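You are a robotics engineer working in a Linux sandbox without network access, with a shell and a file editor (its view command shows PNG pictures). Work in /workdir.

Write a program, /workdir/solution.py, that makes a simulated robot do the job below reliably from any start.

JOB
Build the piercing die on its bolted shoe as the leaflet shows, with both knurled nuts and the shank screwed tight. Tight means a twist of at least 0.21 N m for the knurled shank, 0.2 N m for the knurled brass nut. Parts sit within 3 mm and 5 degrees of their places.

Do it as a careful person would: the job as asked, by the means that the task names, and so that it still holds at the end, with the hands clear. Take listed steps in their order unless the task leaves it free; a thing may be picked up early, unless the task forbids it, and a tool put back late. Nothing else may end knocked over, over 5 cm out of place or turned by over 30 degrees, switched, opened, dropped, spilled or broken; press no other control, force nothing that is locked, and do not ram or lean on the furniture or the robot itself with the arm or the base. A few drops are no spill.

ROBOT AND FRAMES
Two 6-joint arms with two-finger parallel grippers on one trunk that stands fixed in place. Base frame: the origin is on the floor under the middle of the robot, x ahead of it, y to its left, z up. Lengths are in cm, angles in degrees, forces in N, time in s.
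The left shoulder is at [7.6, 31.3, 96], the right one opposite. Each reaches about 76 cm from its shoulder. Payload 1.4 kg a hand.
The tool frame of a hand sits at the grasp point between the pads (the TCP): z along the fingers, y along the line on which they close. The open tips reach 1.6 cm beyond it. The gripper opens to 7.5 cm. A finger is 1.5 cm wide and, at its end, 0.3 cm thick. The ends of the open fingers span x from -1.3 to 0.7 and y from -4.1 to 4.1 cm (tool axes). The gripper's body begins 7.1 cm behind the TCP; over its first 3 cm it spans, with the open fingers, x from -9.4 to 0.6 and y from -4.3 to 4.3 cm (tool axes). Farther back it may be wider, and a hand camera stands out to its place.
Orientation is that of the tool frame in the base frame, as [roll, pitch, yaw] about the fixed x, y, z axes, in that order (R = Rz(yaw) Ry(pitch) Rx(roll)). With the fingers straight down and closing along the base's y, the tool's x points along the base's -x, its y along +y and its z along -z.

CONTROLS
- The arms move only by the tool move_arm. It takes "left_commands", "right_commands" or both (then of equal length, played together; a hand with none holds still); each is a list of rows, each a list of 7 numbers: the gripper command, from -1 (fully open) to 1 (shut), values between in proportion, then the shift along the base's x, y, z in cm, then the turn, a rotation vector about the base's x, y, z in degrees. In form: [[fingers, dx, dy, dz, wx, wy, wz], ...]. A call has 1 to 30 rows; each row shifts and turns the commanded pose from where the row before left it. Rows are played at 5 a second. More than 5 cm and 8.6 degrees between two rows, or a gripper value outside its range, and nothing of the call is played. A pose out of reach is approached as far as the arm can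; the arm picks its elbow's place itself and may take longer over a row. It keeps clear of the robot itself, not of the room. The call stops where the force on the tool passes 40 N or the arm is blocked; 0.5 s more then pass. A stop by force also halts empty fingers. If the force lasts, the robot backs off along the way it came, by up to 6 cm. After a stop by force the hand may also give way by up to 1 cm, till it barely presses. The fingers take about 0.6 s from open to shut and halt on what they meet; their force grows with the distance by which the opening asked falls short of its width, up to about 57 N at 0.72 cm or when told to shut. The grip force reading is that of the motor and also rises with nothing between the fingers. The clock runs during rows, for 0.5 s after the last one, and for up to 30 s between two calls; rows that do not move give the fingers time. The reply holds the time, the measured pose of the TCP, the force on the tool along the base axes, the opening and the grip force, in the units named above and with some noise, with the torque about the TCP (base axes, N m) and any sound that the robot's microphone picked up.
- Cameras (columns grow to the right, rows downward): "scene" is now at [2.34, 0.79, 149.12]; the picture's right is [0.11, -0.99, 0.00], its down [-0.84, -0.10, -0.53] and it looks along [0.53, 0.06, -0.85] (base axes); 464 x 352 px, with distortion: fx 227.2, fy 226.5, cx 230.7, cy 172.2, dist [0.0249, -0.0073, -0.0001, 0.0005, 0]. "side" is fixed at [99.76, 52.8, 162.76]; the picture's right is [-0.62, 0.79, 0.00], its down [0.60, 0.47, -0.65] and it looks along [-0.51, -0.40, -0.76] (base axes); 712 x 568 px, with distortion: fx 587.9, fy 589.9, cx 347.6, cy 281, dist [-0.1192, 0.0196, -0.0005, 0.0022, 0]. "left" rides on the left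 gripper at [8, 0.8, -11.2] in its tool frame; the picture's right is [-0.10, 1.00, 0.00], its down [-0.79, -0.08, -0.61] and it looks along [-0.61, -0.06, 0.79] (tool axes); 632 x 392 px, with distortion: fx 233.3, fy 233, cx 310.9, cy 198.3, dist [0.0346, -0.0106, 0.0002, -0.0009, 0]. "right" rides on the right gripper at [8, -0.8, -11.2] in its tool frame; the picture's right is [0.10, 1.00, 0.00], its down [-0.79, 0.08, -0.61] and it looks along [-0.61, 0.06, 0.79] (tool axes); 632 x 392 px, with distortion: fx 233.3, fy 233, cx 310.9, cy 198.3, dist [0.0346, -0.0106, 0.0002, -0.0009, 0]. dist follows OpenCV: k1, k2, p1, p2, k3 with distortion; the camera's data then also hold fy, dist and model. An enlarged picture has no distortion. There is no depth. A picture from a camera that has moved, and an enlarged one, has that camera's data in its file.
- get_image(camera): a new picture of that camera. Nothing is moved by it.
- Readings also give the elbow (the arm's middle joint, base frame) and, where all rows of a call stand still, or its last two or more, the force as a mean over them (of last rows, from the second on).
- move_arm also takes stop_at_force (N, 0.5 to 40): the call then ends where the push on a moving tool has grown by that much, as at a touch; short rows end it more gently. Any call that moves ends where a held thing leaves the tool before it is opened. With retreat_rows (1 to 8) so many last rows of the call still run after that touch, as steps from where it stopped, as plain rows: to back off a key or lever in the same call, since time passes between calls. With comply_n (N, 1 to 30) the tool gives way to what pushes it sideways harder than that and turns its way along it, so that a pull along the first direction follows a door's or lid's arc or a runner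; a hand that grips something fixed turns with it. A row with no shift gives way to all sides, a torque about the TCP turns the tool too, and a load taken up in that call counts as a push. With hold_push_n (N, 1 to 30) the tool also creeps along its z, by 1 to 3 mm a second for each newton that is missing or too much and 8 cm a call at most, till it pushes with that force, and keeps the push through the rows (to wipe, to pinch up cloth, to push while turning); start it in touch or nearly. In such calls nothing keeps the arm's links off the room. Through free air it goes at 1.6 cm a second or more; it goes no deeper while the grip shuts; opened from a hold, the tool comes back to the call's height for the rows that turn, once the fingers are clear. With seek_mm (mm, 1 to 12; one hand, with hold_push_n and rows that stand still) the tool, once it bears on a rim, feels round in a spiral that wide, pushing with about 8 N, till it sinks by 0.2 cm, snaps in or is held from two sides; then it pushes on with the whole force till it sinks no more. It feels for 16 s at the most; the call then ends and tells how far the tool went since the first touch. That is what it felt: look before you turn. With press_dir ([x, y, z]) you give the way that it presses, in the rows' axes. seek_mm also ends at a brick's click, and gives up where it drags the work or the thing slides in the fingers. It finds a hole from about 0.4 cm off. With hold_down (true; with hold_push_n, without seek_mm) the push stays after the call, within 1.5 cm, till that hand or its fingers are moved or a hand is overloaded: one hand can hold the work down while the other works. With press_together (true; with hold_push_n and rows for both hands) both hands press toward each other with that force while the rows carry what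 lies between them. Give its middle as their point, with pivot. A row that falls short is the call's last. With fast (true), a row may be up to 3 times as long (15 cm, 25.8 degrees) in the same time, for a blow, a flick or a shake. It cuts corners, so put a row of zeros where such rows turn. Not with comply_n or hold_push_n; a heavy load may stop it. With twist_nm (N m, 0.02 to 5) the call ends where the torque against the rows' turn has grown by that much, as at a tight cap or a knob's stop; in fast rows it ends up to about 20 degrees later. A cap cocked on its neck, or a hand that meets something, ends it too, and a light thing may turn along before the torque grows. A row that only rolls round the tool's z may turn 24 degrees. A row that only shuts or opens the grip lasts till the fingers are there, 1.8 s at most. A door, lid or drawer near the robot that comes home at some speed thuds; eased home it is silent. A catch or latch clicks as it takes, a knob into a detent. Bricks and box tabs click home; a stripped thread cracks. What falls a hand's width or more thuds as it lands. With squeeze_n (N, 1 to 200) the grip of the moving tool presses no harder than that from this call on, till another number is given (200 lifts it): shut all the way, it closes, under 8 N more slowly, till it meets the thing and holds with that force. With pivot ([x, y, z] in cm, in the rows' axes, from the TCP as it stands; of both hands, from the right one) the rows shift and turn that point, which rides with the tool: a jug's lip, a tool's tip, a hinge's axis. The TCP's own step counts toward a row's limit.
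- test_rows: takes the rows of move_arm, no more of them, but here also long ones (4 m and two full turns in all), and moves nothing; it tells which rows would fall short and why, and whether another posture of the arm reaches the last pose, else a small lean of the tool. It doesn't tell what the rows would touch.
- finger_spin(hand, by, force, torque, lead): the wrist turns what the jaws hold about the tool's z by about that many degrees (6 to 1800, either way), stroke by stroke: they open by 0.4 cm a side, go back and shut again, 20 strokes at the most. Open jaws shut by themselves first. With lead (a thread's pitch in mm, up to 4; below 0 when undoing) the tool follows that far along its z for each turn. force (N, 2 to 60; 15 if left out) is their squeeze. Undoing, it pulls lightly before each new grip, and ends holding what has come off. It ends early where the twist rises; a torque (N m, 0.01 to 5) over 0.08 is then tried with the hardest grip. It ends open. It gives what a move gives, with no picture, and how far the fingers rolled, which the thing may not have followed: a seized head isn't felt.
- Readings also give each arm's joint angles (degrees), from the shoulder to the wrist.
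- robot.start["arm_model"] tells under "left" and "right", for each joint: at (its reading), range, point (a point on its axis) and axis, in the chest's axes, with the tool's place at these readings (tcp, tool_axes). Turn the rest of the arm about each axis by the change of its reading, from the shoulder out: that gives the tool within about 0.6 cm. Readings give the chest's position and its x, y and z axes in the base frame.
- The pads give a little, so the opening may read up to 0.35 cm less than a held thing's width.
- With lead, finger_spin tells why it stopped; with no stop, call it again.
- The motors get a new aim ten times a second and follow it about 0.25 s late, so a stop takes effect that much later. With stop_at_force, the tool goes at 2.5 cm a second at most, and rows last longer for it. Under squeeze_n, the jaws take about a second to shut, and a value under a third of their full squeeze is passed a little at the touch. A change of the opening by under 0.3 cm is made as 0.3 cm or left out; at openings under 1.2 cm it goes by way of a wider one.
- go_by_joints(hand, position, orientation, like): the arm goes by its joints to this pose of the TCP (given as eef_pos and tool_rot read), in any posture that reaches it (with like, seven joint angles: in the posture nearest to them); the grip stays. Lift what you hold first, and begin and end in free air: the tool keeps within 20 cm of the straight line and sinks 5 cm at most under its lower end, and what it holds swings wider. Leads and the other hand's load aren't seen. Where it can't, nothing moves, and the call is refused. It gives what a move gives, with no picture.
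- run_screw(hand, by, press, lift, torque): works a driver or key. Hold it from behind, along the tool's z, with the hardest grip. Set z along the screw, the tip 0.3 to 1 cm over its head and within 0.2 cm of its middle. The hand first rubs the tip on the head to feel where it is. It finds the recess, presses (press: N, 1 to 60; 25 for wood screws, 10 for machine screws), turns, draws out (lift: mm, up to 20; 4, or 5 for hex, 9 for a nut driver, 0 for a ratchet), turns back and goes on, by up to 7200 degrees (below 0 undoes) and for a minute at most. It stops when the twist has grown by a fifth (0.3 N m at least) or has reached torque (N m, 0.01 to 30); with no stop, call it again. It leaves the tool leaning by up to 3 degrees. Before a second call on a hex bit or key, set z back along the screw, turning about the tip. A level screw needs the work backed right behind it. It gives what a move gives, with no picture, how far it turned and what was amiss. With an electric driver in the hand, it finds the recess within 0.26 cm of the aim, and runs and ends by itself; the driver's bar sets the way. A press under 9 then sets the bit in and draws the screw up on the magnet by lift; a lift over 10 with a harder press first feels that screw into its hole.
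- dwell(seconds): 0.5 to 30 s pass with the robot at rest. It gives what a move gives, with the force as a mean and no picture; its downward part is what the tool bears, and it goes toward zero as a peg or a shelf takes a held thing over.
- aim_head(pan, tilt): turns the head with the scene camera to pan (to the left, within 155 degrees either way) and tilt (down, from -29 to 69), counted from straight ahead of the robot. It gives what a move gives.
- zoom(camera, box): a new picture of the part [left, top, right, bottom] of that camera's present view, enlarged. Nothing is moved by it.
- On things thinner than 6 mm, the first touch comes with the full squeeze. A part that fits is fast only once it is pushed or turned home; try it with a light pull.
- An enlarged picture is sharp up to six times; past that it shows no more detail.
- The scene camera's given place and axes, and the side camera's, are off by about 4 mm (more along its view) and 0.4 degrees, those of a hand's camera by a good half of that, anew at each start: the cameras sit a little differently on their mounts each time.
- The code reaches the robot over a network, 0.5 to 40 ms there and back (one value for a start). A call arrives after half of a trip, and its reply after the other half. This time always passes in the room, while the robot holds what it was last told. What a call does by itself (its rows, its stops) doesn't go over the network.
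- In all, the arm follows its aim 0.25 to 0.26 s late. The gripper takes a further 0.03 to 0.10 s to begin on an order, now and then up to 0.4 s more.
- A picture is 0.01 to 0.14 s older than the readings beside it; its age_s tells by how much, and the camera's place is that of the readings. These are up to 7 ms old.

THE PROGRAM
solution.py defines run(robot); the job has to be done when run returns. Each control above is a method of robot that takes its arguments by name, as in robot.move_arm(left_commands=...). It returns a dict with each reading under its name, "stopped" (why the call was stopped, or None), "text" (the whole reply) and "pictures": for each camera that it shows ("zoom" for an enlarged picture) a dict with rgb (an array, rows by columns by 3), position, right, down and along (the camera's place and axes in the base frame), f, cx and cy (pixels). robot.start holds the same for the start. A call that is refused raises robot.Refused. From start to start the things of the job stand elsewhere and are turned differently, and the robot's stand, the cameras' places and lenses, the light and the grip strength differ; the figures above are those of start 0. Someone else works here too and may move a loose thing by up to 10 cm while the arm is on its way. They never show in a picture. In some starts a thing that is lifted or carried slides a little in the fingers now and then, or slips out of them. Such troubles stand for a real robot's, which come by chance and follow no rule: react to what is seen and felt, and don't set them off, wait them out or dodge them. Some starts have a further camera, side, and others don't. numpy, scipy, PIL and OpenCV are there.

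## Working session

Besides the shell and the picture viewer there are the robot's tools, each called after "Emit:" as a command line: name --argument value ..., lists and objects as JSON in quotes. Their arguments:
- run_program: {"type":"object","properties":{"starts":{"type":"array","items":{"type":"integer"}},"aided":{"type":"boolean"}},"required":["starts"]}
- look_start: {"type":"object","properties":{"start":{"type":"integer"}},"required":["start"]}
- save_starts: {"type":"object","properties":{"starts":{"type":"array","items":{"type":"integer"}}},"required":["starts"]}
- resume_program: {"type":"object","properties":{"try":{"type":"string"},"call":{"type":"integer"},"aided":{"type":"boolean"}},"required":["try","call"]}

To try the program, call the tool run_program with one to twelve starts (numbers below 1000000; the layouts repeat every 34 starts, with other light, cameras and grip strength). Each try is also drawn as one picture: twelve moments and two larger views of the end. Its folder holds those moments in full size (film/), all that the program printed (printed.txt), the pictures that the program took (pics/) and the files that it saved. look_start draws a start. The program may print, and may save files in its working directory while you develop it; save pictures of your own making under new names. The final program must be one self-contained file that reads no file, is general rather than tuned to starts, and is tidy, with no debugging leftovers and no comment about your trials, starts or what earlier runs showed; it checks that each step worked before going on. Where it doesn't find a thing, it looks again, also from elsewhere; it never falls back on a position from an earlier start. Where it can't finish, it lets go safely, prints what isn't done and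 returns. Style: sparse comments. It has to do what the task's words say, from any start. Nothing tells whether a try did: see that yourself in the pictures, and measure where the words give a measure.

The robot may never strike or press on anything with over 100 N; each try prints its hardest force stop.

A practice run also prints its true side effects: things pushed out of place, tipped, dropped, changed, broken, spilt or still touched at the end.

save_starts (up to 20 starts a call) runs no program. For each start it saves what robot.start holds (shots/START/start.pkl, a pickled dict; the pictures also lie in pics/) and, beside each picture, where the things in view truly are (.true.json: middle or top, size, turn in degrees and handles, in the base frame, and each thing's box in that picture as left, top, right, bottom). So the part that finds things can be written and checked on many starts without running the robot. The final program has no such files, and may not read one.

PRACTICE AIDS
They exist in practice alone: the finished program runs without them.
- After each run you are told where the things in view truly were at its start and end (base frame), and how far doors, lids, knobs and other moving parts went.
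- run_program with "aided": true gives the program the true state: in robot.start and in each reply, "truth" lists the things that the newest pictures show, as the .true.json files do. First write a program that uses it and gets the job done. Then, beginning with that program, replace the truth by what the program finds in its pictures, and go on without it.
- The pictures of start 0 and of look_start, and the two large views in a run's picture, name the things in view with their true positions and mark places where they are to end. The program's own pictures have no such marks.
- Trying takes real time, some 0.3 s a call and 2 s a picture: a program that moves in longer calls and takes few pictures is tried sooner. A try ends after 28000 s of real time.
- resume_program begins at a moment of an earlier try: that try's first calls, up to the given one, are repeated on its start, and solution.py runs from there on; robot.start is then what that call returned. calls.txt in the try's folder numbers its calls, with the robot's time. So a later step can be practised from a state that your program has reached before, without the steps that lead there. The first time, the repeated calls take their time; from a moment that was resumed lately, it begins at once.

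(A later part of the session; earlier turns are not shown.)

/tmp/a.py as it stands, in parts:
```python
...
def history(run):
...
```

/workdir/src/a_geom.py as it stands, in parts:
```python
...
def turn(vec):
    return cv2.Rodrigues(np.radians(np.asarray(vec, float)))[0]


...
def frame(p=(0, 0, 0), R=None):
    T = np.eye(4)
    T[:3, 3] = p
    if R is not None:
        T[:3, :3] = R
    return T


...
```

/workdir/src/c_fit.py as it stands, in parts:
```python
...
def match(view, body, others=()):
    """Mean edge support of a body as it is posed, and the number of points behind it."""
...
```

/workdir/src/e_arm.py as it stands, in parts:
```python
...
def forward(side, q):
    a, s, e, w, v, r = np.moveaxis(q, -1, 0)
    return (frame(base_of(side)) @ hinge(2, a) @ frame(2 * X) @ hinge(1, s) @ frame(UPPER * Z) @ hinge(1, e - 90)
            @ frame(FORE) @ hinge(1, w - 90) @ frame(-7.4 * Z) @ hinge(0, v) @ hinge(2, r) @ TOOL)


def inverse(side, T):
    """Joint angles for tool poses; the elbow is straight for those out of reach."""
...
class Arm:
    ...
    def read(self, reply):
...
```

```bash
cd /workdir; for s in 0 1 3 9; do echo "== $s"; awk '/^[0-9]+ [0-9]+ [A-Z]+ /{if(n)printf "%s:%d/%ds ",tolower(substr(n,1,4)),c,$2-t; n=$3;c=0;t=$2; if(n=="SHANK")exit} /probed/{c++}' runs/013_start$s/log.txt; echo; done; awk '$1>=601 && $1<=765' runs/013_start3/log.txt | grep -v "   move\|found \|checkpoint\|steered\|hover\|seat look" | cut -c1-150 | head -50
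```

```text
== 0
bloc:0/28s butt:0/25s butt:0/23s pin:0/29s spac:1/42s spac:0/24s stri:0/28s nut:0/117s nut:0/27s nut:0/115s pill:0/22s pill:0/26s spri:0/32s spri:0/21s spri:0/33s bush:0/26s bush:0/18s bush:0/20s trou:0/5s bush:0/25s hold:0/34s punc:0/35s punc:0/7s trou:0/7s punc:0/15s trou:0/8s punc:0/6s punc:0/37s disc:0/32s 
== 1
shov:0/17s bloc:0/29s butt:0/21s butt:0/25s butt:0/28s pin:0/36s spac:0/22s spac:0/24s shov:0/26s shov:0/22s shov:0/21s shov:0/21s shov:0/22s shov:0/22s shov:0/22s stri:0/23s stri:0/30s nut:0/117s nut:0/113s pill:0/25s pill:0/31s spri:0/29s spri:0/22s bush:0/27s bush:1/34s hold:0/32s punc:0/46s punc:0/37s disc:0/35s 
== 3
bloc:0/32s butt:0/32s butt:0/21s pin:0/29s pin:0/22s pin:0/37s spac:0/21s spac:0/32s stri:1/43s nut:0/115s nut:0/106s pill:0/33s pill:1/35s spri:0/31s spri:0/29s bush:0/30s bush:0/28s hold:0/15s trou:0/4s hold:0/31s punc:0/29s punc:5/138s disc:0/19s trou:0/6s disc:0/27s 
== 9
bloc:0/22s bloc:2/60s butt:4/70s butt:0/28s butt:0/34s pin:1/53s spac:0/22s spac:0/36s spac:0/34s stri:0/13s trou:0/4s stri:0/21s stri:0/36s nut:1/81s trou:0/16s trou:0/17s trou:0/40s trou:0/99s nut:0/136s pill:0/34s pill:0/21s spri:0/33s spri:0/26s bush:0/29s bush:0/27s hold:0/27s punc:10/179s trou:0/18s punc:0/55s punc:0/44s disc:0/32s 
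601 800   check punch 0.75 [-0.01 -0.01  0.14 -0.12 -0.18  0.  ] hand [-0.    0.1   0.    0.1   0.09  0.13]
601 800 PUNCH 1.6 left cost 6.4 tilt -15 [52.46 20.71 74.6 ] [-0.01 -0.    1.  ] final
604 811   look punch 0.80 body [-0.04  0.04 -0.   -0.15  1.04 -0.  ] hand [ 0.02 -0.01  0.07  0.01 -0.11 -0.  ]
606 813   look punch 0.81 body [-0.   -0.01  0.   -0.2   0.06 -0.  ] hand [ 0.02  0.05 -0.04  0.03 -0.01 -0.  ]
607 814   before grip [-0.07  0.    0.02  0.09  0.07  0.27]
608 815   gripped 1.15 57.7 [-0.14  0.02 -0.09  0.14  0.35  0.36]
632 835   dipped [ 0.4  -0.26  0.33 -1.03 -0.77 -6.6 ]
633 836   dipped [ 0.5  -0.33  0.33 -0.98 -0.6  -6.59]
635 836   probed [ 0.46 -0.28  0.27 -0.6  -0.35 -6.42]
658 855   dipped [  0.68  -0.44   0.35  -0.64  -0.93 -10.55]
659 856   dipped [  0.84  -0.65   0.45  -1.05  -1.15 -10.53]
661 856   probed [  0.82  -0.54   0.25  -0.71  -0.95 -10.35]
684 875   dipped [  0.22  -0.16   0.24  -0.29  -0.85 -12.36]
685 876   dipped [  0.18  -0.23   0.21  -0.38  -0.53 -12.35]
687 876   probed [  0.13  -0.17   0.36  -0.38  -0.45 -12.17]
710 895   dipped [ -0.22   0.09   0.23   0.12  -0.45 -13.65]
711 896   dipped [ -0.27   0.03   0.24   0.    -0.12 -13.64]
713 896   probed [ -0.23   0.09   0.25   0.02  -0.09 -13.54]
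736 914   dipped [-0.06  0.06  0.33  0.02  1.16 -8.82]
737 916   dipped [-0.3   0.13  0.31  0.1   1.68 -8.77]
739 916   probed [-0.16  0.3   0.26  0.82  1.35 -8.59]
762 934   dipped [-0.09  0.01 -0.68  0.83  2.76 -5.76]
763 936   lowered [ 0.1  -0.14  0.17 -0.3  -0.34 -0.06] 
765 938   check punch 0.86 [-0.01 -0.02  0.13  0.23  0.03 -0.  ] hand [ 0.    0.02  0.05 -0.   -0.13  0.24]
765 938 DISC 0 right cost 0.1 tilt 0 [30.76  1.73 74.  ] [ 0. -0.  1.] final
```

```bash
cd /workdir; awk '$1>=111 && $1<=207' runs/013_start9/log.txt | grep -v "   move\|found \|checkpoint\|seat look" | cut -c1-130 | head -70
```

```text
111 124   check block 0.93 [ 0.07  0.01  0.02  0.02  0.05 -0.03] hand [-0.04 -0.04 -0.17  0.11 -0.06 -0.07]
111 124 BUTTON -1.6 right cost 2.8 tilt 20 [38.79  1.64 74.  ] [ 0. -0.  1.] final
113 129   look button 0.85 body [-0.17  0.    0.    0.01 -0.01  0.  ] hand [ 0.06  0.   -0.1  -0.05  0.09  0.01]
115 131   look button 0.91 body [-0.01  0.   -0.    0.02 -0.01  0.  ] hand [ 0.08 -0.    0.01 -0.08  0.04  0.  ]
116 132   before grip [ 0.01  0.03  0.06 -0.18  0.19 -0.02]
117 133   gripped 1.45 52.7 [-0.    0.02  0.03 -0.17  0.18 -0.02]
124 140   hover [-0.18 -0.21 -0.09 -0.33  0.33  0.16] 4.1
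129 144   steered [-0.12 -0.05 -0.25  0.1  -0.66  4.39] 1.4
130 145   dipped [ 0.06  0.04  0.07  0.37 -0.98  4.44]
131 147   dipped [ 0.05  0.05  0.01  0.27 -0.77  4.48]
133 147   probed [ 0.04  0.11  0.05  0.65 -0.89  4.55]
136 148   hover [-0.12  0.04 -0.34  0.44 -0.38  4.57] 2.0
141 152   steered [-0.04 -0.01 -0.09  0.45 -0.97  5.27] 1.2
143 152   hover [-0.02 -0.02 -0.14  0.48 -0.98  5.2 ] 1.3
148 156   steered [ 0.12  0.04  0.09  0.76 -0.95  2.27] 1.9
150 156   hover [ 0.13  0.07  0.13  0.73 -1.03  2.38] 2.0
155 161   steered [-0.02  0.02 -0.07  0.67  0.25 -3.75] 0.9
156 162   dipped [ 0.27  0.15  0.04  0.9  -0.32 -3.76]
157 163   dipped [ 0.33  0.18  0.05  0.9  -0.31 -3.76]
159 163   probed [ 0.29  0.17  0.05  0.8  -0.25 -3.82]
162 165   hover [ 0.25  0.12 -0.14  0.69 -0.22 -3.87] 5.5
167 169   steered [ 0.04 -0.05 -0.2   0.24  0.5  -5.42] 2.0
169 169   hover [ 0.15  0.01 -0.12  0.22  0.47 -5.33] 3.3
174 173   steered [ 0.03 -0.    0.07  0.17  0.62 -4.96] 0.9
176 173   hover [-0.02 -0.    0.06  0.15  0.63 -4.87] 1.1
177 175   dipped [ 0.09  0.06  0.05  0.2   0.46 -4.87]
178 177   dipped [ 0.14  0.09  0.06  0.16  0.56 -4.84]
180 177   probed [ 0.14  0.08  0.06  0.26  0.49 -4.88]
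183 178   hover [ 0.05  0.06 -0.34  0.11  0.92 -4.84] 3.4
185 180   steered [-0.02  0.   -0.06  0.04  0.7  -3.28] 0.7
187 180   hover [ 0.01  0.02  0.04  0.06  0.69 -3.3 ] 0.8
188 182   dipped [ 0.23  0.13  0.09  0.26  0.28 -3.3 ]
189 183   dipped [ 0.32  0.18  0.09  0.31  0.19 -3.3 ]
191 183   probed [ 0.26  0.13  0.05  0.28  0.13 -3.29]
194 185   hover [ 0.2   0.08 -0.24  0.03  0.52 -3.31] 5.1
198 188   steered [-0.01 -0.04  0.03 -0.24  0.49  0.15] 0.9
200 188   hover [-0.03 -0.08  0.02 -0.26  0.51  0.09] 1.6
201 189   steered [-0.03 -0.   -0.02 -0.07  0.39  1.13] 0.6
203 189   hover [-0.03  0.01 -0.01 -0.12  0.4   1.1 ] 0.6
204 191   dipped [-0.04 -0.01 -0.16 -0.19  0.53  1.08]
205 192   dipped [-0.08 -0.03 -0.8  -0.39  0.89  1.08]
207 194   check button 0.83 [ 0.02 -0.01  0.01  0.09  0.07  0.  ] hand [ 0.02 -0.03  0.02 -0.06 -0.16 -0.04]
207 194 BUTTON 1.6 left cost 6.1 tilt 0 [50.41 30.95 74.  ] [0. 0. 1.] [43. -7. 74.]
```

```bash
cd /workdir; cat /tmp/a.py; cat > /tmp/b.py <<'EOF'
exec(open('/workdir/tools/lib.py').read())
np.set_printoptions(precision=2,suppress=True,linewidth=200)
def moves(run):
    f=open('/workdir/runs/%s/moves.pkl'%run,'rb');out=[]
    while True:
        try: out.append(pickle.load(f))
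        except EOFError: return out
def joints(r,n): return inverse(1 if n=='left' else -1,frame(r[n+'_eef_pos'],Rotation.from_euler('xyz',r[n+'_tool_rot'],degrees=True).as_matrix()))
if __name__=='__main__':
    M=moves(sys.argv[1]);t0,t1=map(float,sys.argv[2:4]);cmd={}
    for (_,_,p),(name,kw,r) in zip(M,M[1:]):
        if name=='move_arm' and t0<=r['t']<=t1:
            n='left' if 'left_commands' in kw else 'right';rows=np.array(kw[n+'_commands'])
            side=1 if n=='left' else -1;q=joints(p,n);T=forward(side,q);T2=T
            for row in rows: T2=frame(T2[:3,3]+row[1:4],turn(row[4:])@T2[:3,:3])
            print('%.1f'%r['t'],n[0],len(rows),'dcmd~',inverse(side,T2)-q,'dq',joints(r,n)-q,'q',joints(r,n).round(),'dp',np.array(r[n+'_eef_pos'])-p[n+'_eef_pos'],r['stopped'] or '')
EOF
python3 /tmp/b.py 013_start9 157 192; python3 /tmp/b.py 013_start3 824 858
```

```text
exec(open('/workdir/tools/lib.py').read())
import sys
def moves(run):
    f=open('/workdir/runs/%s/moves.pkl'%run,'rb');out=[]
    while True:
        try: out.append(pickle.load(f))
        except EOFError: return out
def meas(r,n): return frame(r[n+'_eef_pos'],Rotation.from_euler('xyz',r[n+'_tool_rot'],degrees=True).as_matrix())
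def history(run):
    s=run.split('start')[1];st=pickle.load(open('/workdir/shots/%s/start.pkl'%s,'rb'))
    cmd={n:meas(st,n) for n in('left','right')};prev={n:inverse(1 if n=='left' else -1,cmd[n]) for n in cmd};ok={n:True for n in cmd};H=[]
    for name,kw,r in moves(run):
        for n in cmd:
            side=1 if n=='left' else -1
            q=inverse(side,meas(r,n));rows=kw.get(n+'_commands');aims=[inverse(side,cmd[n])]
            for row in rows or []:
                cmd[n]=frame(cmd[n][:3,3]+row[1:4],turn(row[4:])@cmd[n][:3,:3]);aims.append(inverse(side,cmd[n]))
            mine=rows or kw.get('hand')==n
            if mine and (len(kw)>1): ok[n]=False
            if mine and r['stopped'] and 'measured' in r['stopped']: cmd[n]=meas(r,n);ok[n]=True;aims[-1]=q
            if mine: H.append(dict(n=n,t=r['t'],aims=np.array(aims),q0=prev[n],q=q,ok=ok[n],kw=kw,r=r,force=np.array(r[n+'_ft_force'])))
            prev[n]=q
    return H
if __name__=='__main__':
    np.set_printoptions(precision=2,suppress=True,linewidth=250)
    for h in history(sys.argv[1]):
        if float(sys.argv[2])<=h['t']<=float(sys.argv[3]): print('%s %.0f %2d %d'%(h['n'][0],h['t'],len(h['aims'])-1,h['ok']),'daim',h['aims'][-1]-h['aims'][0],'dq',h['q']-h['q0'],'lag',h['aims'][-1]-h['q'])
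157.6 r 1 dcmd~ [ 0.07  0.05  0.1  -0.32 -0.86 -1.55] dq [ 0.13  0.03 -0.4   0.01 -0.43 -1.7 ] q [25. 63. 45. 55. 14. 45.] dp [0.03 0.11 0.16] 
158.5 r 1 dcmd~ [ 0.13  1.45 -0.37 -0.02 -0.38 -2.09] dq [-0.02  0.5  -0.31 -0.14 -0.2  -2.  ] q [25. 64. 45. 55. 14. 43.] dp [-0.04  0.01 -0.3 ] 
159.2 r 1 dcmd~ [-0.01 -0.94 -0.34 -0.16 -0.58 -2.62] dq [-0.05  0.02 -0.01 -0.17 -0.57 -2.59] q [25. 64. 45. 55. 14. 40.] dp [-0.03 -0.09 -0.02] 
159.9 r 1 dcmd~ [-0.05  0.    0.03 -0.2  -0.3  -1.38] dq [ 0.07 -0.09  0.21 -0.47 -0.61 -1.54] q [25. 64. 45. 54. 13. 39.] dp [ 0.05  0.   -0.01] 
160.7 r 1 dcmd~ [ 0.08 -0.06  0.17  0.49  1.34  2.22] dq [-0.01 -0.01  0.05  0.44  0.77  1.6 ] q [25. 64. 45. 55. 14. 41.] dp [-0.17  0.06 -0.03] 
162.0 r 4 dcmd~ [-0.01  2.69 -0.07 -0.4  -0.36 -0.33] dq [-0.04  1.02 -0.33 -0.36 -0.09 -0.06] q [25. 65. 45. 54. 14. 40.] dp [ 0.06 -0.04 -0.75] 
163.3 r 4 dcmd~ [-0.04  0.8  -0.19 -0.43 -0.09 -0.06] dq [-0.06  0.33 -0.58  0.31  0.06 -0.03] q [25. 65. 44. 55. 14. 40.] dp [ 0.06 -0.01 -0.03] 
164.9 r 3 dcmd~ [-0.06 -3.5  -1.79  0.85  0.07 -0.03] dq [-0.04 -0.48 -0.87  0.47 -0.07  0.  ] q [25. 64. 43. 55. 14. 40.] dp [0.32 0.08 0.85] 
166.0 r 1 dcmd~ [-0.04  0.35 -0.85  1.61 -0.09  0.59] dq [-0.02 -0.21  0.58  0.06  0.02  0.31] q [25. 64. 44. 55. 14. 41.] dp [-0.18 -0.12 -0.1 ] 
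166.7 r 1 dcmd~ [-0.04 -0.27  0.56 -0.87 -0.76 -2.41] dq [ 0.02 -0.5   0.04 -0.26 -0.43 -1.86] q [25. 64. 44. 55. 13. 39.] dp [0.11 0.05 0.45] 
167.6 r 1 dcmd~ [ 0.02  2.45 -0.31  0.62  0.39  0.87] dq [ 0.25  0.79 -0.64  0.95  0.05  0.31] q [25. 64. 43. 56. 13. 39.] dp [-0.37  0.09 -0.47] 
168.6 r 1 dcmd~ [ 0.24 -0.65 -0.75  0.07  0.88  1.39] dq [ 0.01  0.25 -0.36  0.02  0.24  1.08] q [25. 65. 43. 56. 14. 40.] dp [ 0.12  0.08 -0.05] 
169.3 r 1 dcmd~ [ 0.01 -1.05 -0.35  0.04 -1.24 -2.35] dq [-0.06 -0.07 -0.06 -0.1  -0.45 -1.29] q [25. 65. 43. 56. 13. 39.] dp [ 0.07 -0.1   0.09] 
170.4 r 1 dcmd~ [-0.04  0.06 -0.09  0.99  1.38  2.7 ] dq [-0.01 -0.22  0.09  0.28  0.83  1.62] q [25. 64. 43. 56. 14. 41.] dp [-0.08  0.12  0.16] 
171.1 r 1 dcmd~ [-0.01  1.03 -0.08  0.21 -0.35  0.73] dq [ 0.02  0.08  0.28  0.28 -0.04  0.6 ] q [25. 64. 43. 56. 14. 41.] dp [-0.2  -0.12 -0.23] 
171.9 r 1 dcmd~ [ 0.02  0.09  0.25 -0.49  0.56  0.86] dq [ 0.04 -0.04  0.09 -0.28  0.37  1.02] q [25. 64. 43. 56. 14. 42.] dp [0.09 0.14 0.02] 
172.7 r 1 dcmd~ [ 0.03 -0.02  0.06 -0.26 -1.31 -2.26] dq [ 0.03  0.1   0.01 -0.19 -1.04 -1.62] q [25. 65. 43. 56. 13. 41.] dp [ 0.05 -0.18 -0.11] 
173.4 r 1 dcmd~ [ 0.03 -1.24  0.09 -0.23  0.12 -1.53] dq [ 0.   -0.08 -0.61  0.47  0.17 -1.36] q [25. 64. 43. 56. 13. 39.] dp [-0.03  0.13  0.35] 
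175.3 r 5 dcmd~ [ 0.01  4.36 -1.28  0.76  0.16  0.41] dq [-0.06  1.24 -0.39 -0.01  0.05  0.07] q [25. 66. 42. 56. 13. 39.] dp [-0.1  -0.1  -0.94] 
176.6 r 4 dcmd~ [-0.06  0.8  -0.26 -0.08  0.05  0.07] dq [-0.03  0.54 -1.02  0.64  0.02  0.06] q [25. 66. 41. 57. 13. 39.] dp [ 0.06  0.   -0.02] 
178.1 r 3 dcmd~ [-0.03 -3.18 -2.3   1.21  0.03  0.06] dq [-0.02 -0.69 -0.03  0.05 -0.01  0.05] q [25. 66. 41. 57. 13. 39.] dp [0.17 0.05 0.65] 
179.5 r 1 dcmd~ [ 0.   -0.14  0.02  1.09  0.58  2.28] dq [-0.16 -0.34  0.11  0.52  0.52  2.08] q [25. 65. 41. 57. 14. 42.] dp [-0.02 -0.14  0.24] 
180.2 r 1 dcmd~ [-0.17  1.18 -0.15 -0.39 -1.03 -1.09] dq [ 0.04 -0.05  0.17 -0.12 -0.31 -0.59] q [25. 65. 41. 57. 14. 41.] dp [-0.03 -0.04 -0.04] 
182.0 r 4 dcmd~ [ 0.04  2.77 -0.03 -0.03  0.47  0.29] dq [-0.04  1.08 -0.32 -0.26  0.09  0.06] q [25. 66. 41. 57. 14. 41.] dp [-0.01 -0.02 -0.81] 
183.3 r 4 dcmd~ [-0.04  0.78 -0.18 -0.34  0.09  0.06] dq [ 0.05  0.31 -0.54  0.17 -0.06  0.04] q [25. 67. 40. 57. 14. 41.] dp [ 0.07  0.06 -0.03] 
184.8 r 3 dcmd~ [ 0.05 -3.46 -1.84  0.75 -0.06  0.04] dq [-0.01 -0.5  -0.5   0.45 -0.01 -0.03] q [25. 66. 40. 58. 14. 41.] dp [0.15 0.06 0.69] 
186.0 r 1 dcmd~ [ 0.01  0.23 -0.49  1.71  0.71  1.87] dq [-0.03 -0.6   0.18  0.38  0.15  1.51] q [25. 65. 40. 58. 14. 43.] dp [ 0.02 -0.07  0.44] 
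186.7 r 1 dcmd~ [-0.04  2.37 -0.27  0.22 -0.54 -1.08] dq [ 0.05  0.3   0.3   0.36 -0.03 -0.27] q [25. 66. 40. 58. 14. 42.] dp [-0.36 -0.11 -0.45] 
187.4 r 1 dcmd~ [ 0.03 -1.02  0.24 -0.37  1.    2.75] dq [ 0.14 -0.   -0.88  0.72  0.47  2.16] q [25. 66. 40. 59. 14. 44.] dp [0.11 0.22 0.41] 
188.2 r 1 dcmd~ [ 0.14  1.37 -0.85  0.71 -0.47  0.3 ] dq [-0.06  0.31  0.04  0.   -0.08  0.05] q [25. 66. 40. 59. 14. 44.] dp [-0.05 -0.11 -0.31] 
189.3 r 1 dcmd~ [-0.06 -1.   -0.06  0.04  0.89  1.11] dq [ 0.05 -0.07  0.1  -0.03  0.44  1.07] q [25. 66. 40. 59. 15. 46.] dp [-0.01  0.13  0.03] 
191.0 r 4 dcmd~ [ 0.05  2.67 -0.04  0.03 -0.47 -0.46] dq [-0.03  1.2  -0.2   0.07 -0.1  -0.07] q [25. 67. 40. 59. 14. 45.] dp [-0.21 -0.16 -1.01] 
825.6 l 1 dcmd~ [ 0.06 -0.76 -0.57  0.46 -0.6   1.4 ] dq [-0.05  0.08 -0.24 -0.07 -0.26  0.59] q [-31.  54.  47.  76. -16. 105.] dp [ 0.07 -0.16  0.09] 
826.4 l 1 dcmd~ [-0.07  0.03 -0.15 -0.14  1.27 -3.14] dq [-0.07  0.02 -0.57  0.36  0.48 -2.47] q [-31.  54.  46.  76. -15. 102.] dp [-0.1   0.08  0.17] 
827.1 l 1 dcmd~ [-0.08  1.39 -0.62  0.39 -0.4  -0.77] dq [ 0.02  0.68 -0.85  0.47 -0.06 -0.77] q [-31.  55.  45.  77. -15. 101.] dp [ 0.   -0.01 -0.18] 
827.9 l 1 dcmd~ [ 0.02 -0.72 -0.88  0.49 -0.06 -1.42] dq [ 0.12 -0.29  0.1   0.   -0.07 -1.51] q [-31.  55.  46.  77. -15. 100.] dp [-0.06  0.11  0.21] 
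828.6 l 1 dcmd~ [ 0.12  1.08  0.03  0.03 -0.09  1.56] dq [-0.08  0.41 -0.61  0.26 -0.01  0.83] q [-31.  55.  45.  77. -15. 101.] dp [ 0.08 -0.12 -0.07] 
830.3 l 1 dcmd~ [-0.08  0.37 -0.58  0.24 -0.63 -2.21] dq [-0.04  0.32 -0.36  0.05 -0.21 -1.21] q [-31.  55.  45.  77. -16.  99.] dp [-0.07 -0.08 -0.07] 
831.0 l 1 dcmd~ [-0.04  0.14 -0.29  0.    0.42 -1.87] dq [ 0.    0.71 -1.47  0.81 -0.03 -1.94] q [-31.  56.  43.  78. -16.  97.] dp [-0.02 -0.02  0.07] 
831.9 l 1 dcmd~ [-0.    0.72 -1.5   1.83 -0.02  3.62] dq [ 0.06  0.38 -0.83  1.28  0.08  2.71] q [-31.  56.  42.  79. -16. 100.] dp [0.03 0.1  0.02] 
832.6 l 1 dcmd~ [ 0.05  0.41 -0.83 -0.05  0.09  1.24] dq [-0.03  0.47 -0.83  0.24  0.    1.51] q [-31.  57.  41.  79. -16. 102.] dp [ 0.22 -0.14 -0.02] 
833.3 l 1 dcmd~ [-0.04  0.36 -0.81  0.22  0.67 -4.22] dq [-0.02  0.26 -0.51 -0.05  0.07 -3.46] q [-31.  57.  41.  79. -16.  98.] dp [-0.1   0.01  0.01] 
834.9 l 5 dcmd~ [-0.02  1.94 -0.4  -0.12 -0.53  0.49] dq [-0.09  1.22 -0.67  0.09 -0.09  0.1 ] q [-31.  58.  40.  80. -16.  98.] dp [ 0.01 -0.12 -0.72] 
836.4 l 5 dcmd~ [-0.09  1.01 -0.54  0.02 -0.09  0.11] dq [-0.01  1.05 -1.94  1.1  -0.03 -0.04] q [-31.  59.  38.  81. -16.  98.] dp [ 0.1  -0.08 -0.02] 
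838.1 l 1 dcmd~ [-0.01 -2.79 -3.26  1.72 -0.04 -0.04] dq [-0.02 -0.91  0.05 -0.22 -0.05  0.03] q [-31.  58.  38.  80. -16.  98.] dp [ 0.12 -0.11  0.77] 
840.0 l 1 dcmd~ [-0.03  0.93 -0.12  1.38 -0.01 -0.89] dq [ 0.05  0.06 -0.94  1.71 -0.01 -0.56] q [-31.  59.  37.  82. -16.  98.] dp [-0.32  0.23  0.34] 
840.8 l 1 dcmd~ [ 0.04  1.71 -1.04 -0.04 -0.   -0.82] dq [-0.13  1.46 -2.6   0.97  0.02 -0.79] q [-31.  60.  35.  83. -16.  97.] dp [ 0.16 -0.23 -0.08] 
841.6 l 1 dcmd~ [-0.13  1.21 -2.8   2.24  0.02  0.4 ] dq [ 0.04  0.83 -1.79  1.52  0.03  0.1 ] q [-31.  61.  33.  85. -16.  97.] dp [-0.05  0.08  0.07] 
842.3 l 1 dcmd~ [ 0.04  0.82 -1.83  0.1   0.03 -4.27] dq [ 0.01  0.52 -1.29  0.43  0.   -4.06] q [-31.  61.  32.  85. -16.  93.] dp [-0.11  0.05  0.13] 
843.3 l 1 dcmd~ [ 0.02  0.7  -1.27  1.34 -0.01  2.3 ] dq [ 0.01  0.64 -0.95  0.51  0.01  1.38] q [-31.  62.  31.  86. -16.  94.] dp [ 0.13 -0.06 -0.13] 
845.1 l 1 dcmd~ [ 0.01 -1.01  0.71 -0.37  0.01  0.26] dq [-0.03 -0.5   1.31 -0.68 -0.01  0.57] q [-31.  61.  32.  85. -16.  95.] dp [-0.06  0.01 -0.15] 
845.8 l 1 dcmd~ [-0.03  0.88 -0.47  0.34 -0.   -0.26] dq [ 0.07  0.07 -0.1   0.06 -0.   -0.08] q [-31.  62.  32.  85. -16.  95.] dp [ 0.04  0.05 -0.01] 
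846.6 l 1 dcmd~ [ 0.07  0.12 -0.1   0.24 -0.   -0.08] dq [ 0.12  0.33 -0.52  0.8   0.05 -0.09] q [-31.  62.  31.  86. -16.  95.] dp [-0.08  0.19 -0.07] 
847.4 l 1 dcmd~ [ 0.12  0.26 -0.5  -0.27  0.06 -2.04] dq [-0.15  0.45 -0.61 -0.19 -0.08 -1.59] q [-31.  62.  31.  86. -16.  93.] dp [-0.02 -0.18 -0.1 ] 
848.1 l 1 dcmd~ [-0.15  0.27 -0.55  0.84 -0.1   1.94] dq [-0.09  0.06 -0.55  0.78  0.08  1.45] q [-31.  62.  30.  86. -16.  95.] dp [-0.06 -0.02  0.17] 
849.8 l 1 dcmd~ [-0.09  0.43 -0.49 -0.34  0.09 -3.05] dq [ 0.01  0.53 -0.82 -0.25  0.01 -2.66] q [-31.  63.  30.  86. -16.  92.] dp [ 0.08 -0.05 -0.09] 
850.8 l 1 dcmd~ [ 0.01 -2.29  0.99 -0.18  0.01  2.29] dq [ 0.02 -1.08  1.28 -0.26 -0.07  1.63] q [-31.  62.  31.  86. -16.  94.] dp [-0.05  0.04  0.37] 
851.6 l 1 dcmd~ [-0.01  2.4  -1.05 -0.03  0.03 -4.21] dq [ 0.03  0.17 -0.07 -0.62  0.03 -3.45] q [-31.  62.  31.  85. -16.  90.] dp [ 0.    0.03 -0.12] 
852.5 l 1 dcmd~ [ 0.02 -1.33  1.76 -0.51  0.05  3.81] dq [-0.1  -0.08  1.49 -0.43  0.04  2.82] q [-31.  62.  32.  85. -16.  93.] dp [-0.11 -0.02 -0.59] 
853.2 l 1 dcmd~ [-0.09 -0.11 -0.45  0.48  0.74  1.29] dq [ 0.11  0.38 -1.71  1.22  0.21  1.18] q [-31.  62.  31.  86. -15.  94.] dp [0.19 0.07 0.39] 
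854.7 l 5 dcmd~ [ 0.1   3.68 -1.98  0.14 -0.46 -0.56] dq [-0.02  1.93 -1.62 -0.05 -0.22  0.05] q [-31.  64.  29.  86. -16.  94.] dp [ 0.24 -0.23 -0.9 ] 
856.4 l 5 dcmd~ [-0.02  1.44 -1.4  -0.17 -0.22  0.05] dq [ 0.01  0.65 -1.28  0.3  -0.28  0.08] q [-31.  65.  28.  86. -16.  94.] dp [ 0.15 -0.16  0.05] 
```

```bash
cd /workdir; awk '$1>=608 && $1<=640' runs/013_start3/log.txt | cut -c1-200 | sed 's/play.*//' ; python3 /tmp/a.py 013_start3 820 840
```

```text
608 815   gripped 1.15 57.7 [-0.14  0.02 -0.09  0.14  0.35  0.36]
609 817       move [ 0 -1 -1  1  0  0] lag [ 0.   -0.45  0.45 -0.38  0.03 -0.02] bias [-0.05  0.48 -0.21  0.22  0.11 -0.33] 
610 820       move [-1  1  1 -1  1  1] lag [-0.07  0.48 -1.79  0.98 -0.01 -0.09] bias [ 0.02  0.13  0.97 -0.59  0.12 -0.25] 
612 820   seat look 0.89 0.93 0.92 held [-0.03 -0.03  0.05  0.63 -1.56  0.  ] hand [-0.03 -0.07 -0.03  0.06  0.43 -0.43]
613 821       move [ 1 -1  1 -1 -1 -1] lag [-0.14  0.19 -0.8  -0.11  0.07  0.07] bias [ 0.1   0.04  1.29 -0.54  0.09 -0.29] 
615 821   seat look 0.91 0.92 0.95 held [-0.01 -0.01  0.04  0.12  0.05  0.  ] hand [ 0.15  0.1   0.02  0.08 -0.09  0.21]
615 821   hover [-0.11  0.35  0.01  0.41  0.44  0.29] 12.2
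616 823       move [ 0  1  0 -1 -1 -1] lag [ 0.02 -0.02  0.7  -0.38 -0.02 -0.02] bias [ 0.1   0.05  1.29 -0.41  0.09 -0.28] 
617 824       move [ 0  1  0  0  0 -1] lag [-0.06 -0.31  0.53 -0.43  0.01 -0.15] bias [ 0.1   0.12  1.29 -0.41  0.09 -0.24] 
617 824   steered [ 0.01  0.03 -0.02 -0.45  0.11 -1.33] 0.9
619 824   seat look 0.91 0.92 0.97 held [ 0.   -0.   -0.    0.1   0.17 -0.  ] hand [-0.    0.02  0.02 -0.02  0.    0.12]
619 824   hover [-0.    0.04 -0.01 -0.37  0.29 -1.2 ] 1.5
620 826       move [ 0  0  0  0 -1  1] lag [ 0.05 -0.08  0.24  0.07  0.15 -0.05] bias [ 0.1   0.12  1.29 -0.41  0.05 -0.23] 
621 826       move [ 0  0  0  0  1 -1] lag [ 0.07 -0.02  0.57 -0.36 -0.07  0.01] bias [ 0.1   0.12  1.29 -0.41  0.07 -0.23] 
622 827       move [ 0  1  0  0  0 -1] lag [-0.02 -0.34  0.85 -0.47  0.06  0.02] bias [ 0.1   0.2   1.29 -0.41  0.07 -0.23] 
623 828       move [ 0  0  0  0  0 -1] lag [-0.12  0.29 -0.1  -0.    0.07  0.1 ] bias [ 0.1   0.2   1.29 -0.41  0.07 -0.26] 
624 829       move [0 1 0 0 0 1] lag [ 0.08 -0.07  0.61 -0.26  0.01  0.06] bias [ 0.1   0.22  1.29 -0.41  0.07 -0.27] 
624 829   steered [ 0.13 -0.06  0.22 -0.77 -0.86 -4.38] 3.1
626 829   seat look 0.92 0.93 0.94 held [ 0.   -0.    0.01  0.1   0.3  -0.  ] hand [0.1  0.02 0.05 0.01 0.21 0.03]
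626 829   hover [ 0.15 -0.02  0.27 -0.68 -0.34 -4.35] 3.2
627 830       move [ 0  1  0  0 -1 -1] lag [ 0.04  0.    0.36 -0.05  0.04 -0.2 ] bias [ 0.1   0.22  1.29 -0.41  0.06 -0.23] 
628 831       move [ 0  1  0  0  0 -1] lag [-0.   -0.53  1.47 -0.81  0.03 -0.09] bias [ 0.1   0.31  1.29 -0.41  0.06 -0.21] 
629 832       move [0 1 0 1 0 1] lag [-0.06 -0.09  0.83 -0.71 -0.08  0.08] bias [ 0.1   0.33  1.29 -0.09  0.06 -0.23] 
630 833       move [0 1 0 0 0 1] lag [ 0.03 -0.13  0.83 -0.24 -0.   -0.22] bias [ 0.1   0.35  1.29 -0.09  0.06 -0.17] 
631 833       move [ 0  1  0  0  1 -1] lag [ 0.02  0.01  0.51  0.05  0.15 -0.16] bias [ 0.1   0.35  1.29 -0.09 -0.01 -0.12] 
631 833   steered [ 0.23 -0.13  0.26 -0.76 -0.59 -6.66] 6.8
632 835       move [0 1 0 0 0 0] lag [ 0.09  0.77  0.67 -0.09  0.09 -0.1 ] bias [ 0.1   0.35  1.29 -0.09 -0.01 -0.12] 
632 835   dipped [ 0.4  -0.26  0.33 -1.03 -0.77 -6.6 ]
633 836       move [0 1 0 0 0 0] lag [ 0.01  0.8   1.94 -1.1   0.03  0.04] bias [ 0.1   0.35  1.29 -0.09 -0.01 -0.12] 
633 836   dipped [ 0.5  -0.33  0.33 -0.98 -0.6  -6.59]
635 836   seat look 0.88 0.89 0.94 held [-0.    0.   -0.    0.41  0.19  0.  ] hand [-0.03  0.01 -0.05 -0.01  0.05  0.17]
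635 836   probed [ 0.46 -0.28  0.27 -0.6  -0.35 -6.42]
636 838       move [ 0 -1  0  0  0  0] lag [ 0.02  0.16 -0.05  0.22  0.05 -0.03] bias [ 0.1   0.35  1.29 -0.09 -0.01 -0.12] 
638 838   seat look 0.89 0.90 0.95 held [ 0.    0.   -0.01  0.03 -0.    0.  ] hand [ 0.03  0.    0.    0.05 -0.    0.  ]
638 838   hover [ 0.52 -0.31  0.11 -0.46 -0.37 -6.43] 19.2
639 840       move [ 0  0  0  1  0 -1] lag [-0.05 -0.06  0.94 -0.56  0.01  0.02] bias [ 0.1   0.35  1.29  0.16 -0.01 -0.13] 
640 841       move [ 0  1  0  0  0 -1] lag [ 0.13 -0.82  2.6  -0.97 -0.02 -0.01] bias [ 0.1   0.57  1.29  0.16 -0.01 -0.13] 
l 821  1 0 daim [ 1.22 -2.6   2.72 -2.81 -2.24 -0.92] dq [ 0.87 -0.62  2.93 -2.54 -1.39 -0.24] lag [ 0.09 -0.96 -1.29  0.05 -0.51 -0.06]
l 823  1 0 daim [-0.18  2.23 -0.   -0.61 -0.69 -0.45] dq [-0.02  0.32 -0.7  -0.28 -0.64 -0.4 ] lag [-0.07  0.95 -0.6  -0.27 -0.56 -0.11]
l 824  1 0 daim [-0.02  0.35 -0.7   0.68  0.47 -1.39] dq [ 0.06  0.65 -0.53  0.43 -0.01 -1.26] lag [-0.15  0.65 -0.76 -0.02 -0.08 -0.24]
l 826  1 0 daim [ 0.06 -0.77 -0.53  0.43 -0.59  1.4 ] dq [-0.05  0.08 -0.24 -0.07 -0.26  0.59] lag [-0.05 -0.2  -1.05  0.48 -0.41  0.57]
l 826  1 0 daim [-0.05  0.08 -0.24 -0.07  1.23 -3.19] dq [-0.07  0.02 -0.57  0.36  0.48 -2.47] lag [-0.02 -0.14 -0.72  0.05  0.34 -0.14]
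l 827  1 0 daim [-0.07  1.35 -0.57  0.36 -0.41 -0.76] dq [ 0.02  0.68 -0.85  0.47 -0.06 -0.77] lag [-0.12  0.53 -0.44 -0.06 -0.01 -0.13]
l 828  1 0 daim [ 0.02 -0.73 -0.85  0.47 -0.06 -1.42] dq [ 0.12 -0.29  0.1   0.   -0.07 -1.51] lag [-0.21  0.09 -1.4   0.41  0.   -0.04]
l 829  1 0 daim [ 0.12  1.03  0.1   0.   -0.07  1.56] dq [-0.08  0.41 -0.61  0.26 -0.01  0.83] lag [-0.01  0.71 -0.69  0.15 -0.06  0.69]
l 830  1 0 daim [-0.08  0.38 -0.61  0.26 -0.63 -2.21] dq [-0.04  0.32 -0.36  0.05 -0.21 -1.21] lag [-0.06  0.77 -0.93  0.36 -0.48 -0.3 ]
l 831  1 0 daim [-0.04  0.17 -0.36  0.05  0.42 -1.87] dq [ 0.    0.71 -1.47  0.81 -0.03 -1.94] lag [-0.1   0.24  0.18 -0.4  -0.03 -0.24]
l 832  1 0 daim [ 0.    0.7  -1.47  1.82 -0.03  3.62] dq [ 0.06  0.38 -0.83  1.28  0.08  2.71] lag [-0.15  0.57 -0.46  0.14 -0.14  0.67]
l 833  1 0 daim [ 0.06  0.41 -0.83 -0.05  0.08  1.24] dq [-0.03  0.47 -0.83  0.24  0.    1.51] lag [-0.06  0.51 -0.46 -0.15 -0.06  0.4 ]
l 833  1 0 daim [-0.03  0.37 -0.83  0.24  0.67 -4.23] dq [-0.02  0.26 -0.51 -0.05  0.07 -3.46] lag [-0.08  0.62 -0.78  0.14  0.54 -0.36]
l 835  5 0 daim [-0.02  1.99 -0.51 -0.05 -0.53  0.49] dq [-0.09  1.22 -0.67  0.09 -0.09  0.1 ] lag [-0.01  1.39 -0.62 -0.    0.1   0.02]
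l 836  5 0 daim [-0.09  1.07 -0.67  0.09 -0.09  0.1 ] dq [-0.01  1.05 -1.94  1.1  -0.03 -0.04] lag [-0.08  1.42  0.65 -1.01  0.04  0.17]
l 838  1 0 daim [-0.01 -3.49 -1.94  1.1  -0.03 -0.04] dq [-0.02 -0.91  0.05 -0.22 -0.05  0.03] lag [-0.07 -1.16 -1.34  0.31  0.06  0.1 ]
l 840  1 0 daim [-0.02  0.81  0.05  1.33 -0.05 -0.9 ] dq [ 0.05  0.06 -0.94  1.71 -0.01 -0.56] lag [-0.14 -0.41 -0.35 -0.08  0.03 -0.24]
```

```bash
cd /workdir; cat > /tmp/e.py <<'EOF'
exec(open('/tmp/a.py').read().split("if __name__")[0])
import re
np.set_printoptions(precision=2,suppress=True,linewidth=250)
R=[]
for s in (0,1,3,9):
    run='013_start%d'%s;H=history(run);L=open('/workdir/runs/%s/log.txt'%run).read().split('\n')
    tags={}
    for a,b in zip(L,L[1:]):
        m=re.match(r'(\d+) (\d+)\s+move \[(.*?)\] lag \[(.*?)\] bias \[(.*?)\] play \[(.*?)\]',a)
        if m: tags.setdefault(int(m.group(2)),[]).append(([np.array(m.group(k).split(),float) for k in (3,4,5,6)],b))
    for h in H:
        t=tags.get(int('%.0f'%h['t']))
        if not t: continue
        (way,lag,bias,play),nxt=t.pop(0)
        touch=any(w in nxt for w in ('dipped','lowered','stroke','set down','pressed','before grip')) or h['kw'].get('fast')
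        R.append(dict(s=s,n=h['n'],t=h['t'],way=way,res=lag,bias=bias,play=play,touch=touch,lag=h['aims'][-1]-h['q'],lag0=h['aims'][0]-h['q0'],daim=h['aims'][-1]-h['aims'][0],dq=h['q']-h['q0'],q=h['q'],rows=len(h['aims'])-1,aims=h['aims']))
pickle.dump(R,open('/tmp/R.pkl','wb'));print(len(R))
F=[r for r in R if not r['touch']]
for lo,hi in ((20,35),(35,45),(45,55),(55,70),(70,90),(90,140)):
    print('elbow',lo,hi)
    for j in (1,2,3):
        out=[]
        for w in (-1,1):
            for big in (0,1):
                v=np.array([r['lag'][j] for r in F if lo<=r['q'][2]<hi and r['way'][j]==w and (r['rows']>2)==big and abs(r['dq'][j])>.3])
                out.append('%+d%s %5.2f±%.2f(%3d)'%(w,'SB'[big],v.mean(),v.std(),len(v)) if len(v) else '')
        v=np.array([r['dq'][j] for r in F if lo<=r['q'][2]<hi and r['way'][j]==0]);out.append('still dq %.2f±%.2f(%d)'%(v.mean(),v.std(),len(v)) if len(v) else '')
        print('  J%d'%(j+1),' | '.join(out))
EOF
python3 /tmp/e.py
```

```text
6525
elbow 20 35
  J2 -1S -1.73±0.98( 46) | -1B -2.02±1.20( 32) | +1S  0.02±1.13( 60) | +1B  0.96±1.26( 20) | still dq -0.05±0.51(114)
  J3 -1S -0.56±1.88( 24) | -1B -1.69±1.91( 20) | +1S  0.61±2.03( 66) | +1B  1.24±1.41( 15) | still dq -0.41±1.08(170)
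  J4 -1S -0.11±1.43( 33) | -1B -0.53±1.49( 21) | +1S -0.10±1.04( 51) | +1B  0.89±1.02( 15) | still dq -0.02±0.79(171)
elbow 35 45
  J2 -1S -2.12±0.79( 98) | -1B -1.75±0.92( 93) | +1S -0.03±0.93( 90) | +1B  1.10±0.74( 45) | still dq -0.00±0.27(254)
  J3 -1S -0.40±1.72( 21) | -1B -0.99±1.12( 48) | +1S  1.07±1.29( 67) | +1B  0.29±1.31( 66) | still dq -0.09±0.57(470)
  J4 -1S -0.93±0.92( 78) | -1B -0.58±0.93( 80) | +1S -0.50±1.02(116) | +1B  0.50±0.84( 35) | still dq -0.05±0.37(315)
elbow 45 55
  J2 -1S -1.95±0.65(234) | -1B -1.98±0.84(128) | +1S  0.07±0.71( 93) | +1B  0.63±1.00( 49) | still dq 0.00±0.10(519)
  J3 -1S -1.17±0.72( 16) | -1B -0.35±1.16( 46) | +1S  0.94±1.34( 50) | +1B  0.17±1.13( 76) | still dq 0.08±0.38(1091)
  J4 -1S -0.47±0.84(167) | -1B -0.53±0.81( 87) | +1S -0.13±0.69( 58) | +1B  0.37±0.76( 36) | still dq -0.02±0.27(805)
elbow 55 70
  J2 -1S -1.75±0.65(244) | -1B -1.87±0.75(136) | +1S  0.42±0.67(100) | +1B  0.77±0.54( 67) | still dq 0.00±0.09(438)
  J3 -1S -0.69±0.44( 11) | -1B -0.55±0.92( 60) | +1S  0.14±1.10( 29) | +1B  0.19±0.90( 87) | still dq 0.09±0.30(1112)
  J4 -1S -0.17±1.11(144) | -1B -0.37±0.74(100) | +1S  0.05±0.97( 42) | +1B  0.45±0.66( 48) | still dq -0.03±0.23(863)
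elbow 70 90
  J2 -1S -1.30±1.00(189) | -1B -1.30±0.66( 97) | +1S  0.88±0.67( 65) | +1B  0.78±0.50( 76) | still dq -0.01±0.09(226)
  J3 -1S -0.86±0.78(  9) | -1B -0.72±0.74( 59) | +1S  0.32±1.10( 15) | +1B  0.16±0.70( 79) | still dq 0.11±0.23(640)
  J4 -1S  0.59±1.22(120) | -1B -0.30±0.78( 92) | +1S  0.83±0.77( 22) | +1B  0.56±0.66( 49) | still dq -0.05±0.21(424)
elbow 90 140
  J2 -1S -1.00±0.44( 78) | -1B -0.95±0.58(214) | +1S  0.67±0.51( 84) | +1B  0.54±0.64(168) | still dq -0.01±0.06(138)
  J3 -1S -0.43±0.80(  6) | -1B -0.63±0.65(134) | +1S  0.44±0.57( 54) | +1B  0.41±0.62(233) | still dq 0.14±0.22(301)
  J4 -1S  0.35±1.21(156) | -1B -0.62±0.81(177) | +1S  1.22±0.85( 21) | +1B  0.51±0.66(198) | still dq -0.01±0.25(119)
```

```bash
cd /workdir; cat > /tmp/f.py <<'EOF'
import pickle,numpy as np
np.set_printoptions(precision=2,suppress=True,linewidth=250)
R=pickle.load(open('/tmp/R.pkl','rb'));last={}
for r in R:
    p=last.get((r['s'],r['n']));last[r['s'],r['n']]=r
    r['lag2']=r['res']+(p['play']*r['way']-p['bias'] if p else 0);r['d']=r['lag2']-r['lag']
for s in (0,1,3,9):
    for n in ('left','right'):
        v=[r for r in R if r['s']==s and r['n']==n]
        print(s,n,len(v),[ (int(r['t']),round(float(r['d'][2]),1)) for r in v[::max(1,len(v)//12)]])
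F=[r for r in R if not r['touch'] and r['t']<1000]
for lo,hi in ((20,35),(35,45),(45,55),(55,70),(70,90),(90,140)):
    print('elbow',lo,hi)
    for j in (1,2,3):
        out=[]
        for w in (-1,1):
            for big in (0,1):
                v=np.array([r['lag2'][j] for r in F if lo<=r['q'][2]<hi and r['way'][j]==w and (r['rows']>2)==big and abs(r['dq'][j])>.3])
                out.append('%+d%s %5.2f±%.2f(%3d)'%(w,'SB'[big],v.mean(),v.std(),len(v)) if len(v) else '')
        print('  J%d'%(j+1),' | '.join(out))
EOF
python3 /tmp/f.py; grep -c "out of reach" runs/013_start*/log.txt; grep "   >>" runs/013_start*/log.txt | cut -c1-260 | head
```

```text
0 left 1454 [(3, -0.4), (258, -0.0), (632, 0.2), (959, 0.3), (1127, 0.3), (1297, 0.3), (1486, 0.3), (1691, 0.3), (1878, 0.3), (2087, 0.3), (2310, -0.0), (2514, 0.3), (2672, 0.0)]
0 right 76 [(6, -0.4), (370, -0.0), (381, 0.0), (559, -0.0), (570, 0.2), (580, 0.0), (597, 0.2), (645, 0.0), (658, 0.2), (667, 0.0), (684, 0.0), (895, 0.3), (906, 0.3)]
1 left 106 [(4, -0.4), (121, -0.0), (255, -0.0), (282, 0.0), (310, 0.0), (342, -0.0), (368, -0.0), (397, -0.0), (418, 0.2), (719, -0.0), (731, 0.3), (938, -0.0), (953, 0.0), (964, 0.0)]
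1 right 1224 [(7, -0.4), (438, 0.3), (700, 0.4), (927, -0.0), (1129, 0.2), (1289, 0.2), (1438, 0.2), (1566, 0.2), (1729, 0.3), (1923, 0.3), (2091, 0.3), (2251, 0.3)]
3 left 239 [(3, -0.4), (76, 0.0), (179, 0.0), (275, -0.0), (301, 0.4), (553, 0.3), (588, 0.3), (823, 0.0), (843, 0.0), (865, 0.0), (885, 0.0), (906, -0.0), (926, 0.0)]
3 right 1237 [(7, -0.4), (429, -0.0), (726, 0.0), (1066, 0.2), (1223, 0.3), (1344, 0.3), (1501, 0.2), (1685, 0.0), (1815, 0.3), (1980, 0.3), (2134, 0.3), (2281, 0.3), (2441, 0.0)]
9 left 315 [(3, -0.4), (265, -0.0), (296, -0.0), (338, -0.0), (426, 0.0), (911, 0.4), (1101, -0.0), (1131, -0.0), (1161, -0.0), (1189, 0.0), (1218, -0.0), (1324, -0.0), (1355, 0.0)]
9 right 1874 [(6, -0.4), (486, 0.0), (819, -0.0), (1418, 0.3), (1638, 0.4), (1845, 0.4), (2061, 0.3), (2276, 0.4), (2567, 0.4), (2783, 0.4), (2999, 0.3), (3197, 0.1), (3416, -0.1)]
elbow 20 35
  J2 -1S -0.75±0.58( 11) | -1B -0.66±0.87( 10) | +1S  0.68±0.83( 24) | +1B  1.25±0.94( 19)
  J3 -1S -0.58±1.91( 23) | -1B -1.61±1.86( 20) | +1S  0.61±2.16( 25) | +1B  0.33±1.30(  7)
  J4 -1S -0.31±1.27( 26) | -1B  0.30±1.26( 13) | +1S  0.48±0.96( 29) | +1B  0.96±1.05( 15)
elbow 35 45
  J2 -1S -1.15±0.53( 31) | -1B -1.17±0.68( 58) | +1S  0.93±0.69( 35) | +1B  1.14±0.71( 41)
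  J3 -1S -0.40±1.72( 21) | -1B -0.98±1.18( 43) | +1S  0.82±1.71( 17) | +1B  0.20±1.15( 52)
  J4 -1S -0.36±0.92( 40) | -1B -0.31±0.77( 66) | +1S  0.55±0.74( 45) | +1B  0.69±0.73( 30)
elbow 45 55
  J2 -1S -1.27±0.48( 34) | -1B -1.17±0.56( 50) | +1S  0.61±0.50( 21) | +1B  0.72±0.98( 47)
  J3 -1S -1.08±0.64(  5) | -1B -0.30±1.16( 42) | +1S  0.62±1.34( 34) | +1B  0.33±1.13( 59)
  J4 -1S -0.49±0.94( 47) | -1B -0.52±0.82( 70) | +1S  0.38±0.44(  9) | +1B  0.53±0.77( 32)
elbow 55 70
  J2 -1S -0.96±0.56( 12) | -1B -1.20±0.61( 55) | +1S  1.11±0.58( 15) | +1B  1.00±0.60( 53)
  J3 -1S -0.62±0.40(  5) | -1B -0.58±0.93( 53) | +1S  0.05±1.03( 17) | +1B  0.52±0.77( 63)
  J4 -1S -0.39±0.86( 34) | -1B -0.48±0.62( 75) | +1S  0.24±0.60(  9) | +1B  0.44±0.62( 41)
elbow 70 90
  J2 -1S -1.27±0.42( 16) | -1B -1.06±0.36( 52) | +1S  0.77±0.40( 14) | +1B  0.86±0.41( 51)
  J3 -1S -1.04±0.77(  5) | -1B -0.76±0.67( 44) | +1S  0.84±1.06(  8) | +1B  0.30±0.45( 58)
  J4 -1S -0.27±0.61( 30) | -1B -0.40±0.49( 64) | +1S  0.53±0.28(  5) | +1B  0.64±0.47( 38)
elbow 90 140
  J2 -1S -0.86±0.17(  7) | -1B -0.71±0.52(106) | +1S  0.70±0.28( 30) | +1B  0.72±0.28( 66)
  J3 -1S  0.00±0.00(  1) | -1B -0.47±0.46( 47) | +1S  0.48±0.53( 24) | +1B  0.46±0.41(121)
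  J4 -1S -0.79±0.44( 33) | -1B -0.66±0.42( 72) | +1S  0.07±0.36(  5) | +1B  0.43±0.45(100)
runs/013_start0/log.txt:1
runs/013_start1/log.txt:0
runs/013_start3/log.txt:0
runs/013_start9/log.txt:3
runs/013_start0/log.txt:499 698    >> move_arm stopped in row 4 (left hand): the held thing left the tool; the commanded pose is now the measured one | left joints allow a turn about the tool's z of: [150.0, -80.0] / stopped in row 4 (left hand): the held thin
runs/013_start3/log.txt:537 736    >> move_arm stopped in row 6 (right hand): the held thing left the tool; the commanded pose is now the measured one | right joints allow a turn about the tool's z of: [90.0, -150.0] / heard: thud / stopped in row 6 (right han
runs/013_start3/log.txt:775 957    >> move_arm stopped in row 6 (right hand): the held thing left the tool; the commanded pose is now the measured one | right joints allow a turn about the tool's z of: [60.0, -180.0] / heard: thud / stopped in row 6 (right han
runs/013_start3/log.txt:2565 2422    >> move_arm stopped in row 4 (right hand): the held thing left the tool; the commanded pose is now the measured one | right joints allow a turn about the tool's z of: [10.0, -240.0] / stopped in row 4 (right hand): the held
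runs/013_start3/log.txt:2592 2438    >> move_arm stopped in row 4 (right hand): the held thing left the tool; the commanded pose is now the measured one | right joints allow a turn about the tool's z of: [120.0, -120.0] / stopped in row 4 (right hand): the hel
runs/013_start9/log.txt:382 414    >> move_arm stopped in row 5 (left hand): the held thing left the tool; the commanded pose is now the measured one | left joints allow a turn about the tool's z of: [150.0, -90.0] / stopped in row 5 (left hand): the held thin
runs/013_start9/log.txt:589 629    >> move_arm stopped in row 10 (right hand): the held thing left the tool; the commanded pose is now the measured one | right joints allow a turn about the tool's z of: [60.0, -170.0] / stopped in row 10 (right hand): the held
runs/013_start9/log.txt:3630 3381    >> move_arm None | right hand out of reach, approached as far as the arm can: row 1 (row 1: the arm can't take that pose from this posture; short by 1.2 cm and 2.0 degrees) / right joints allow a turn about the tool's z of:
```

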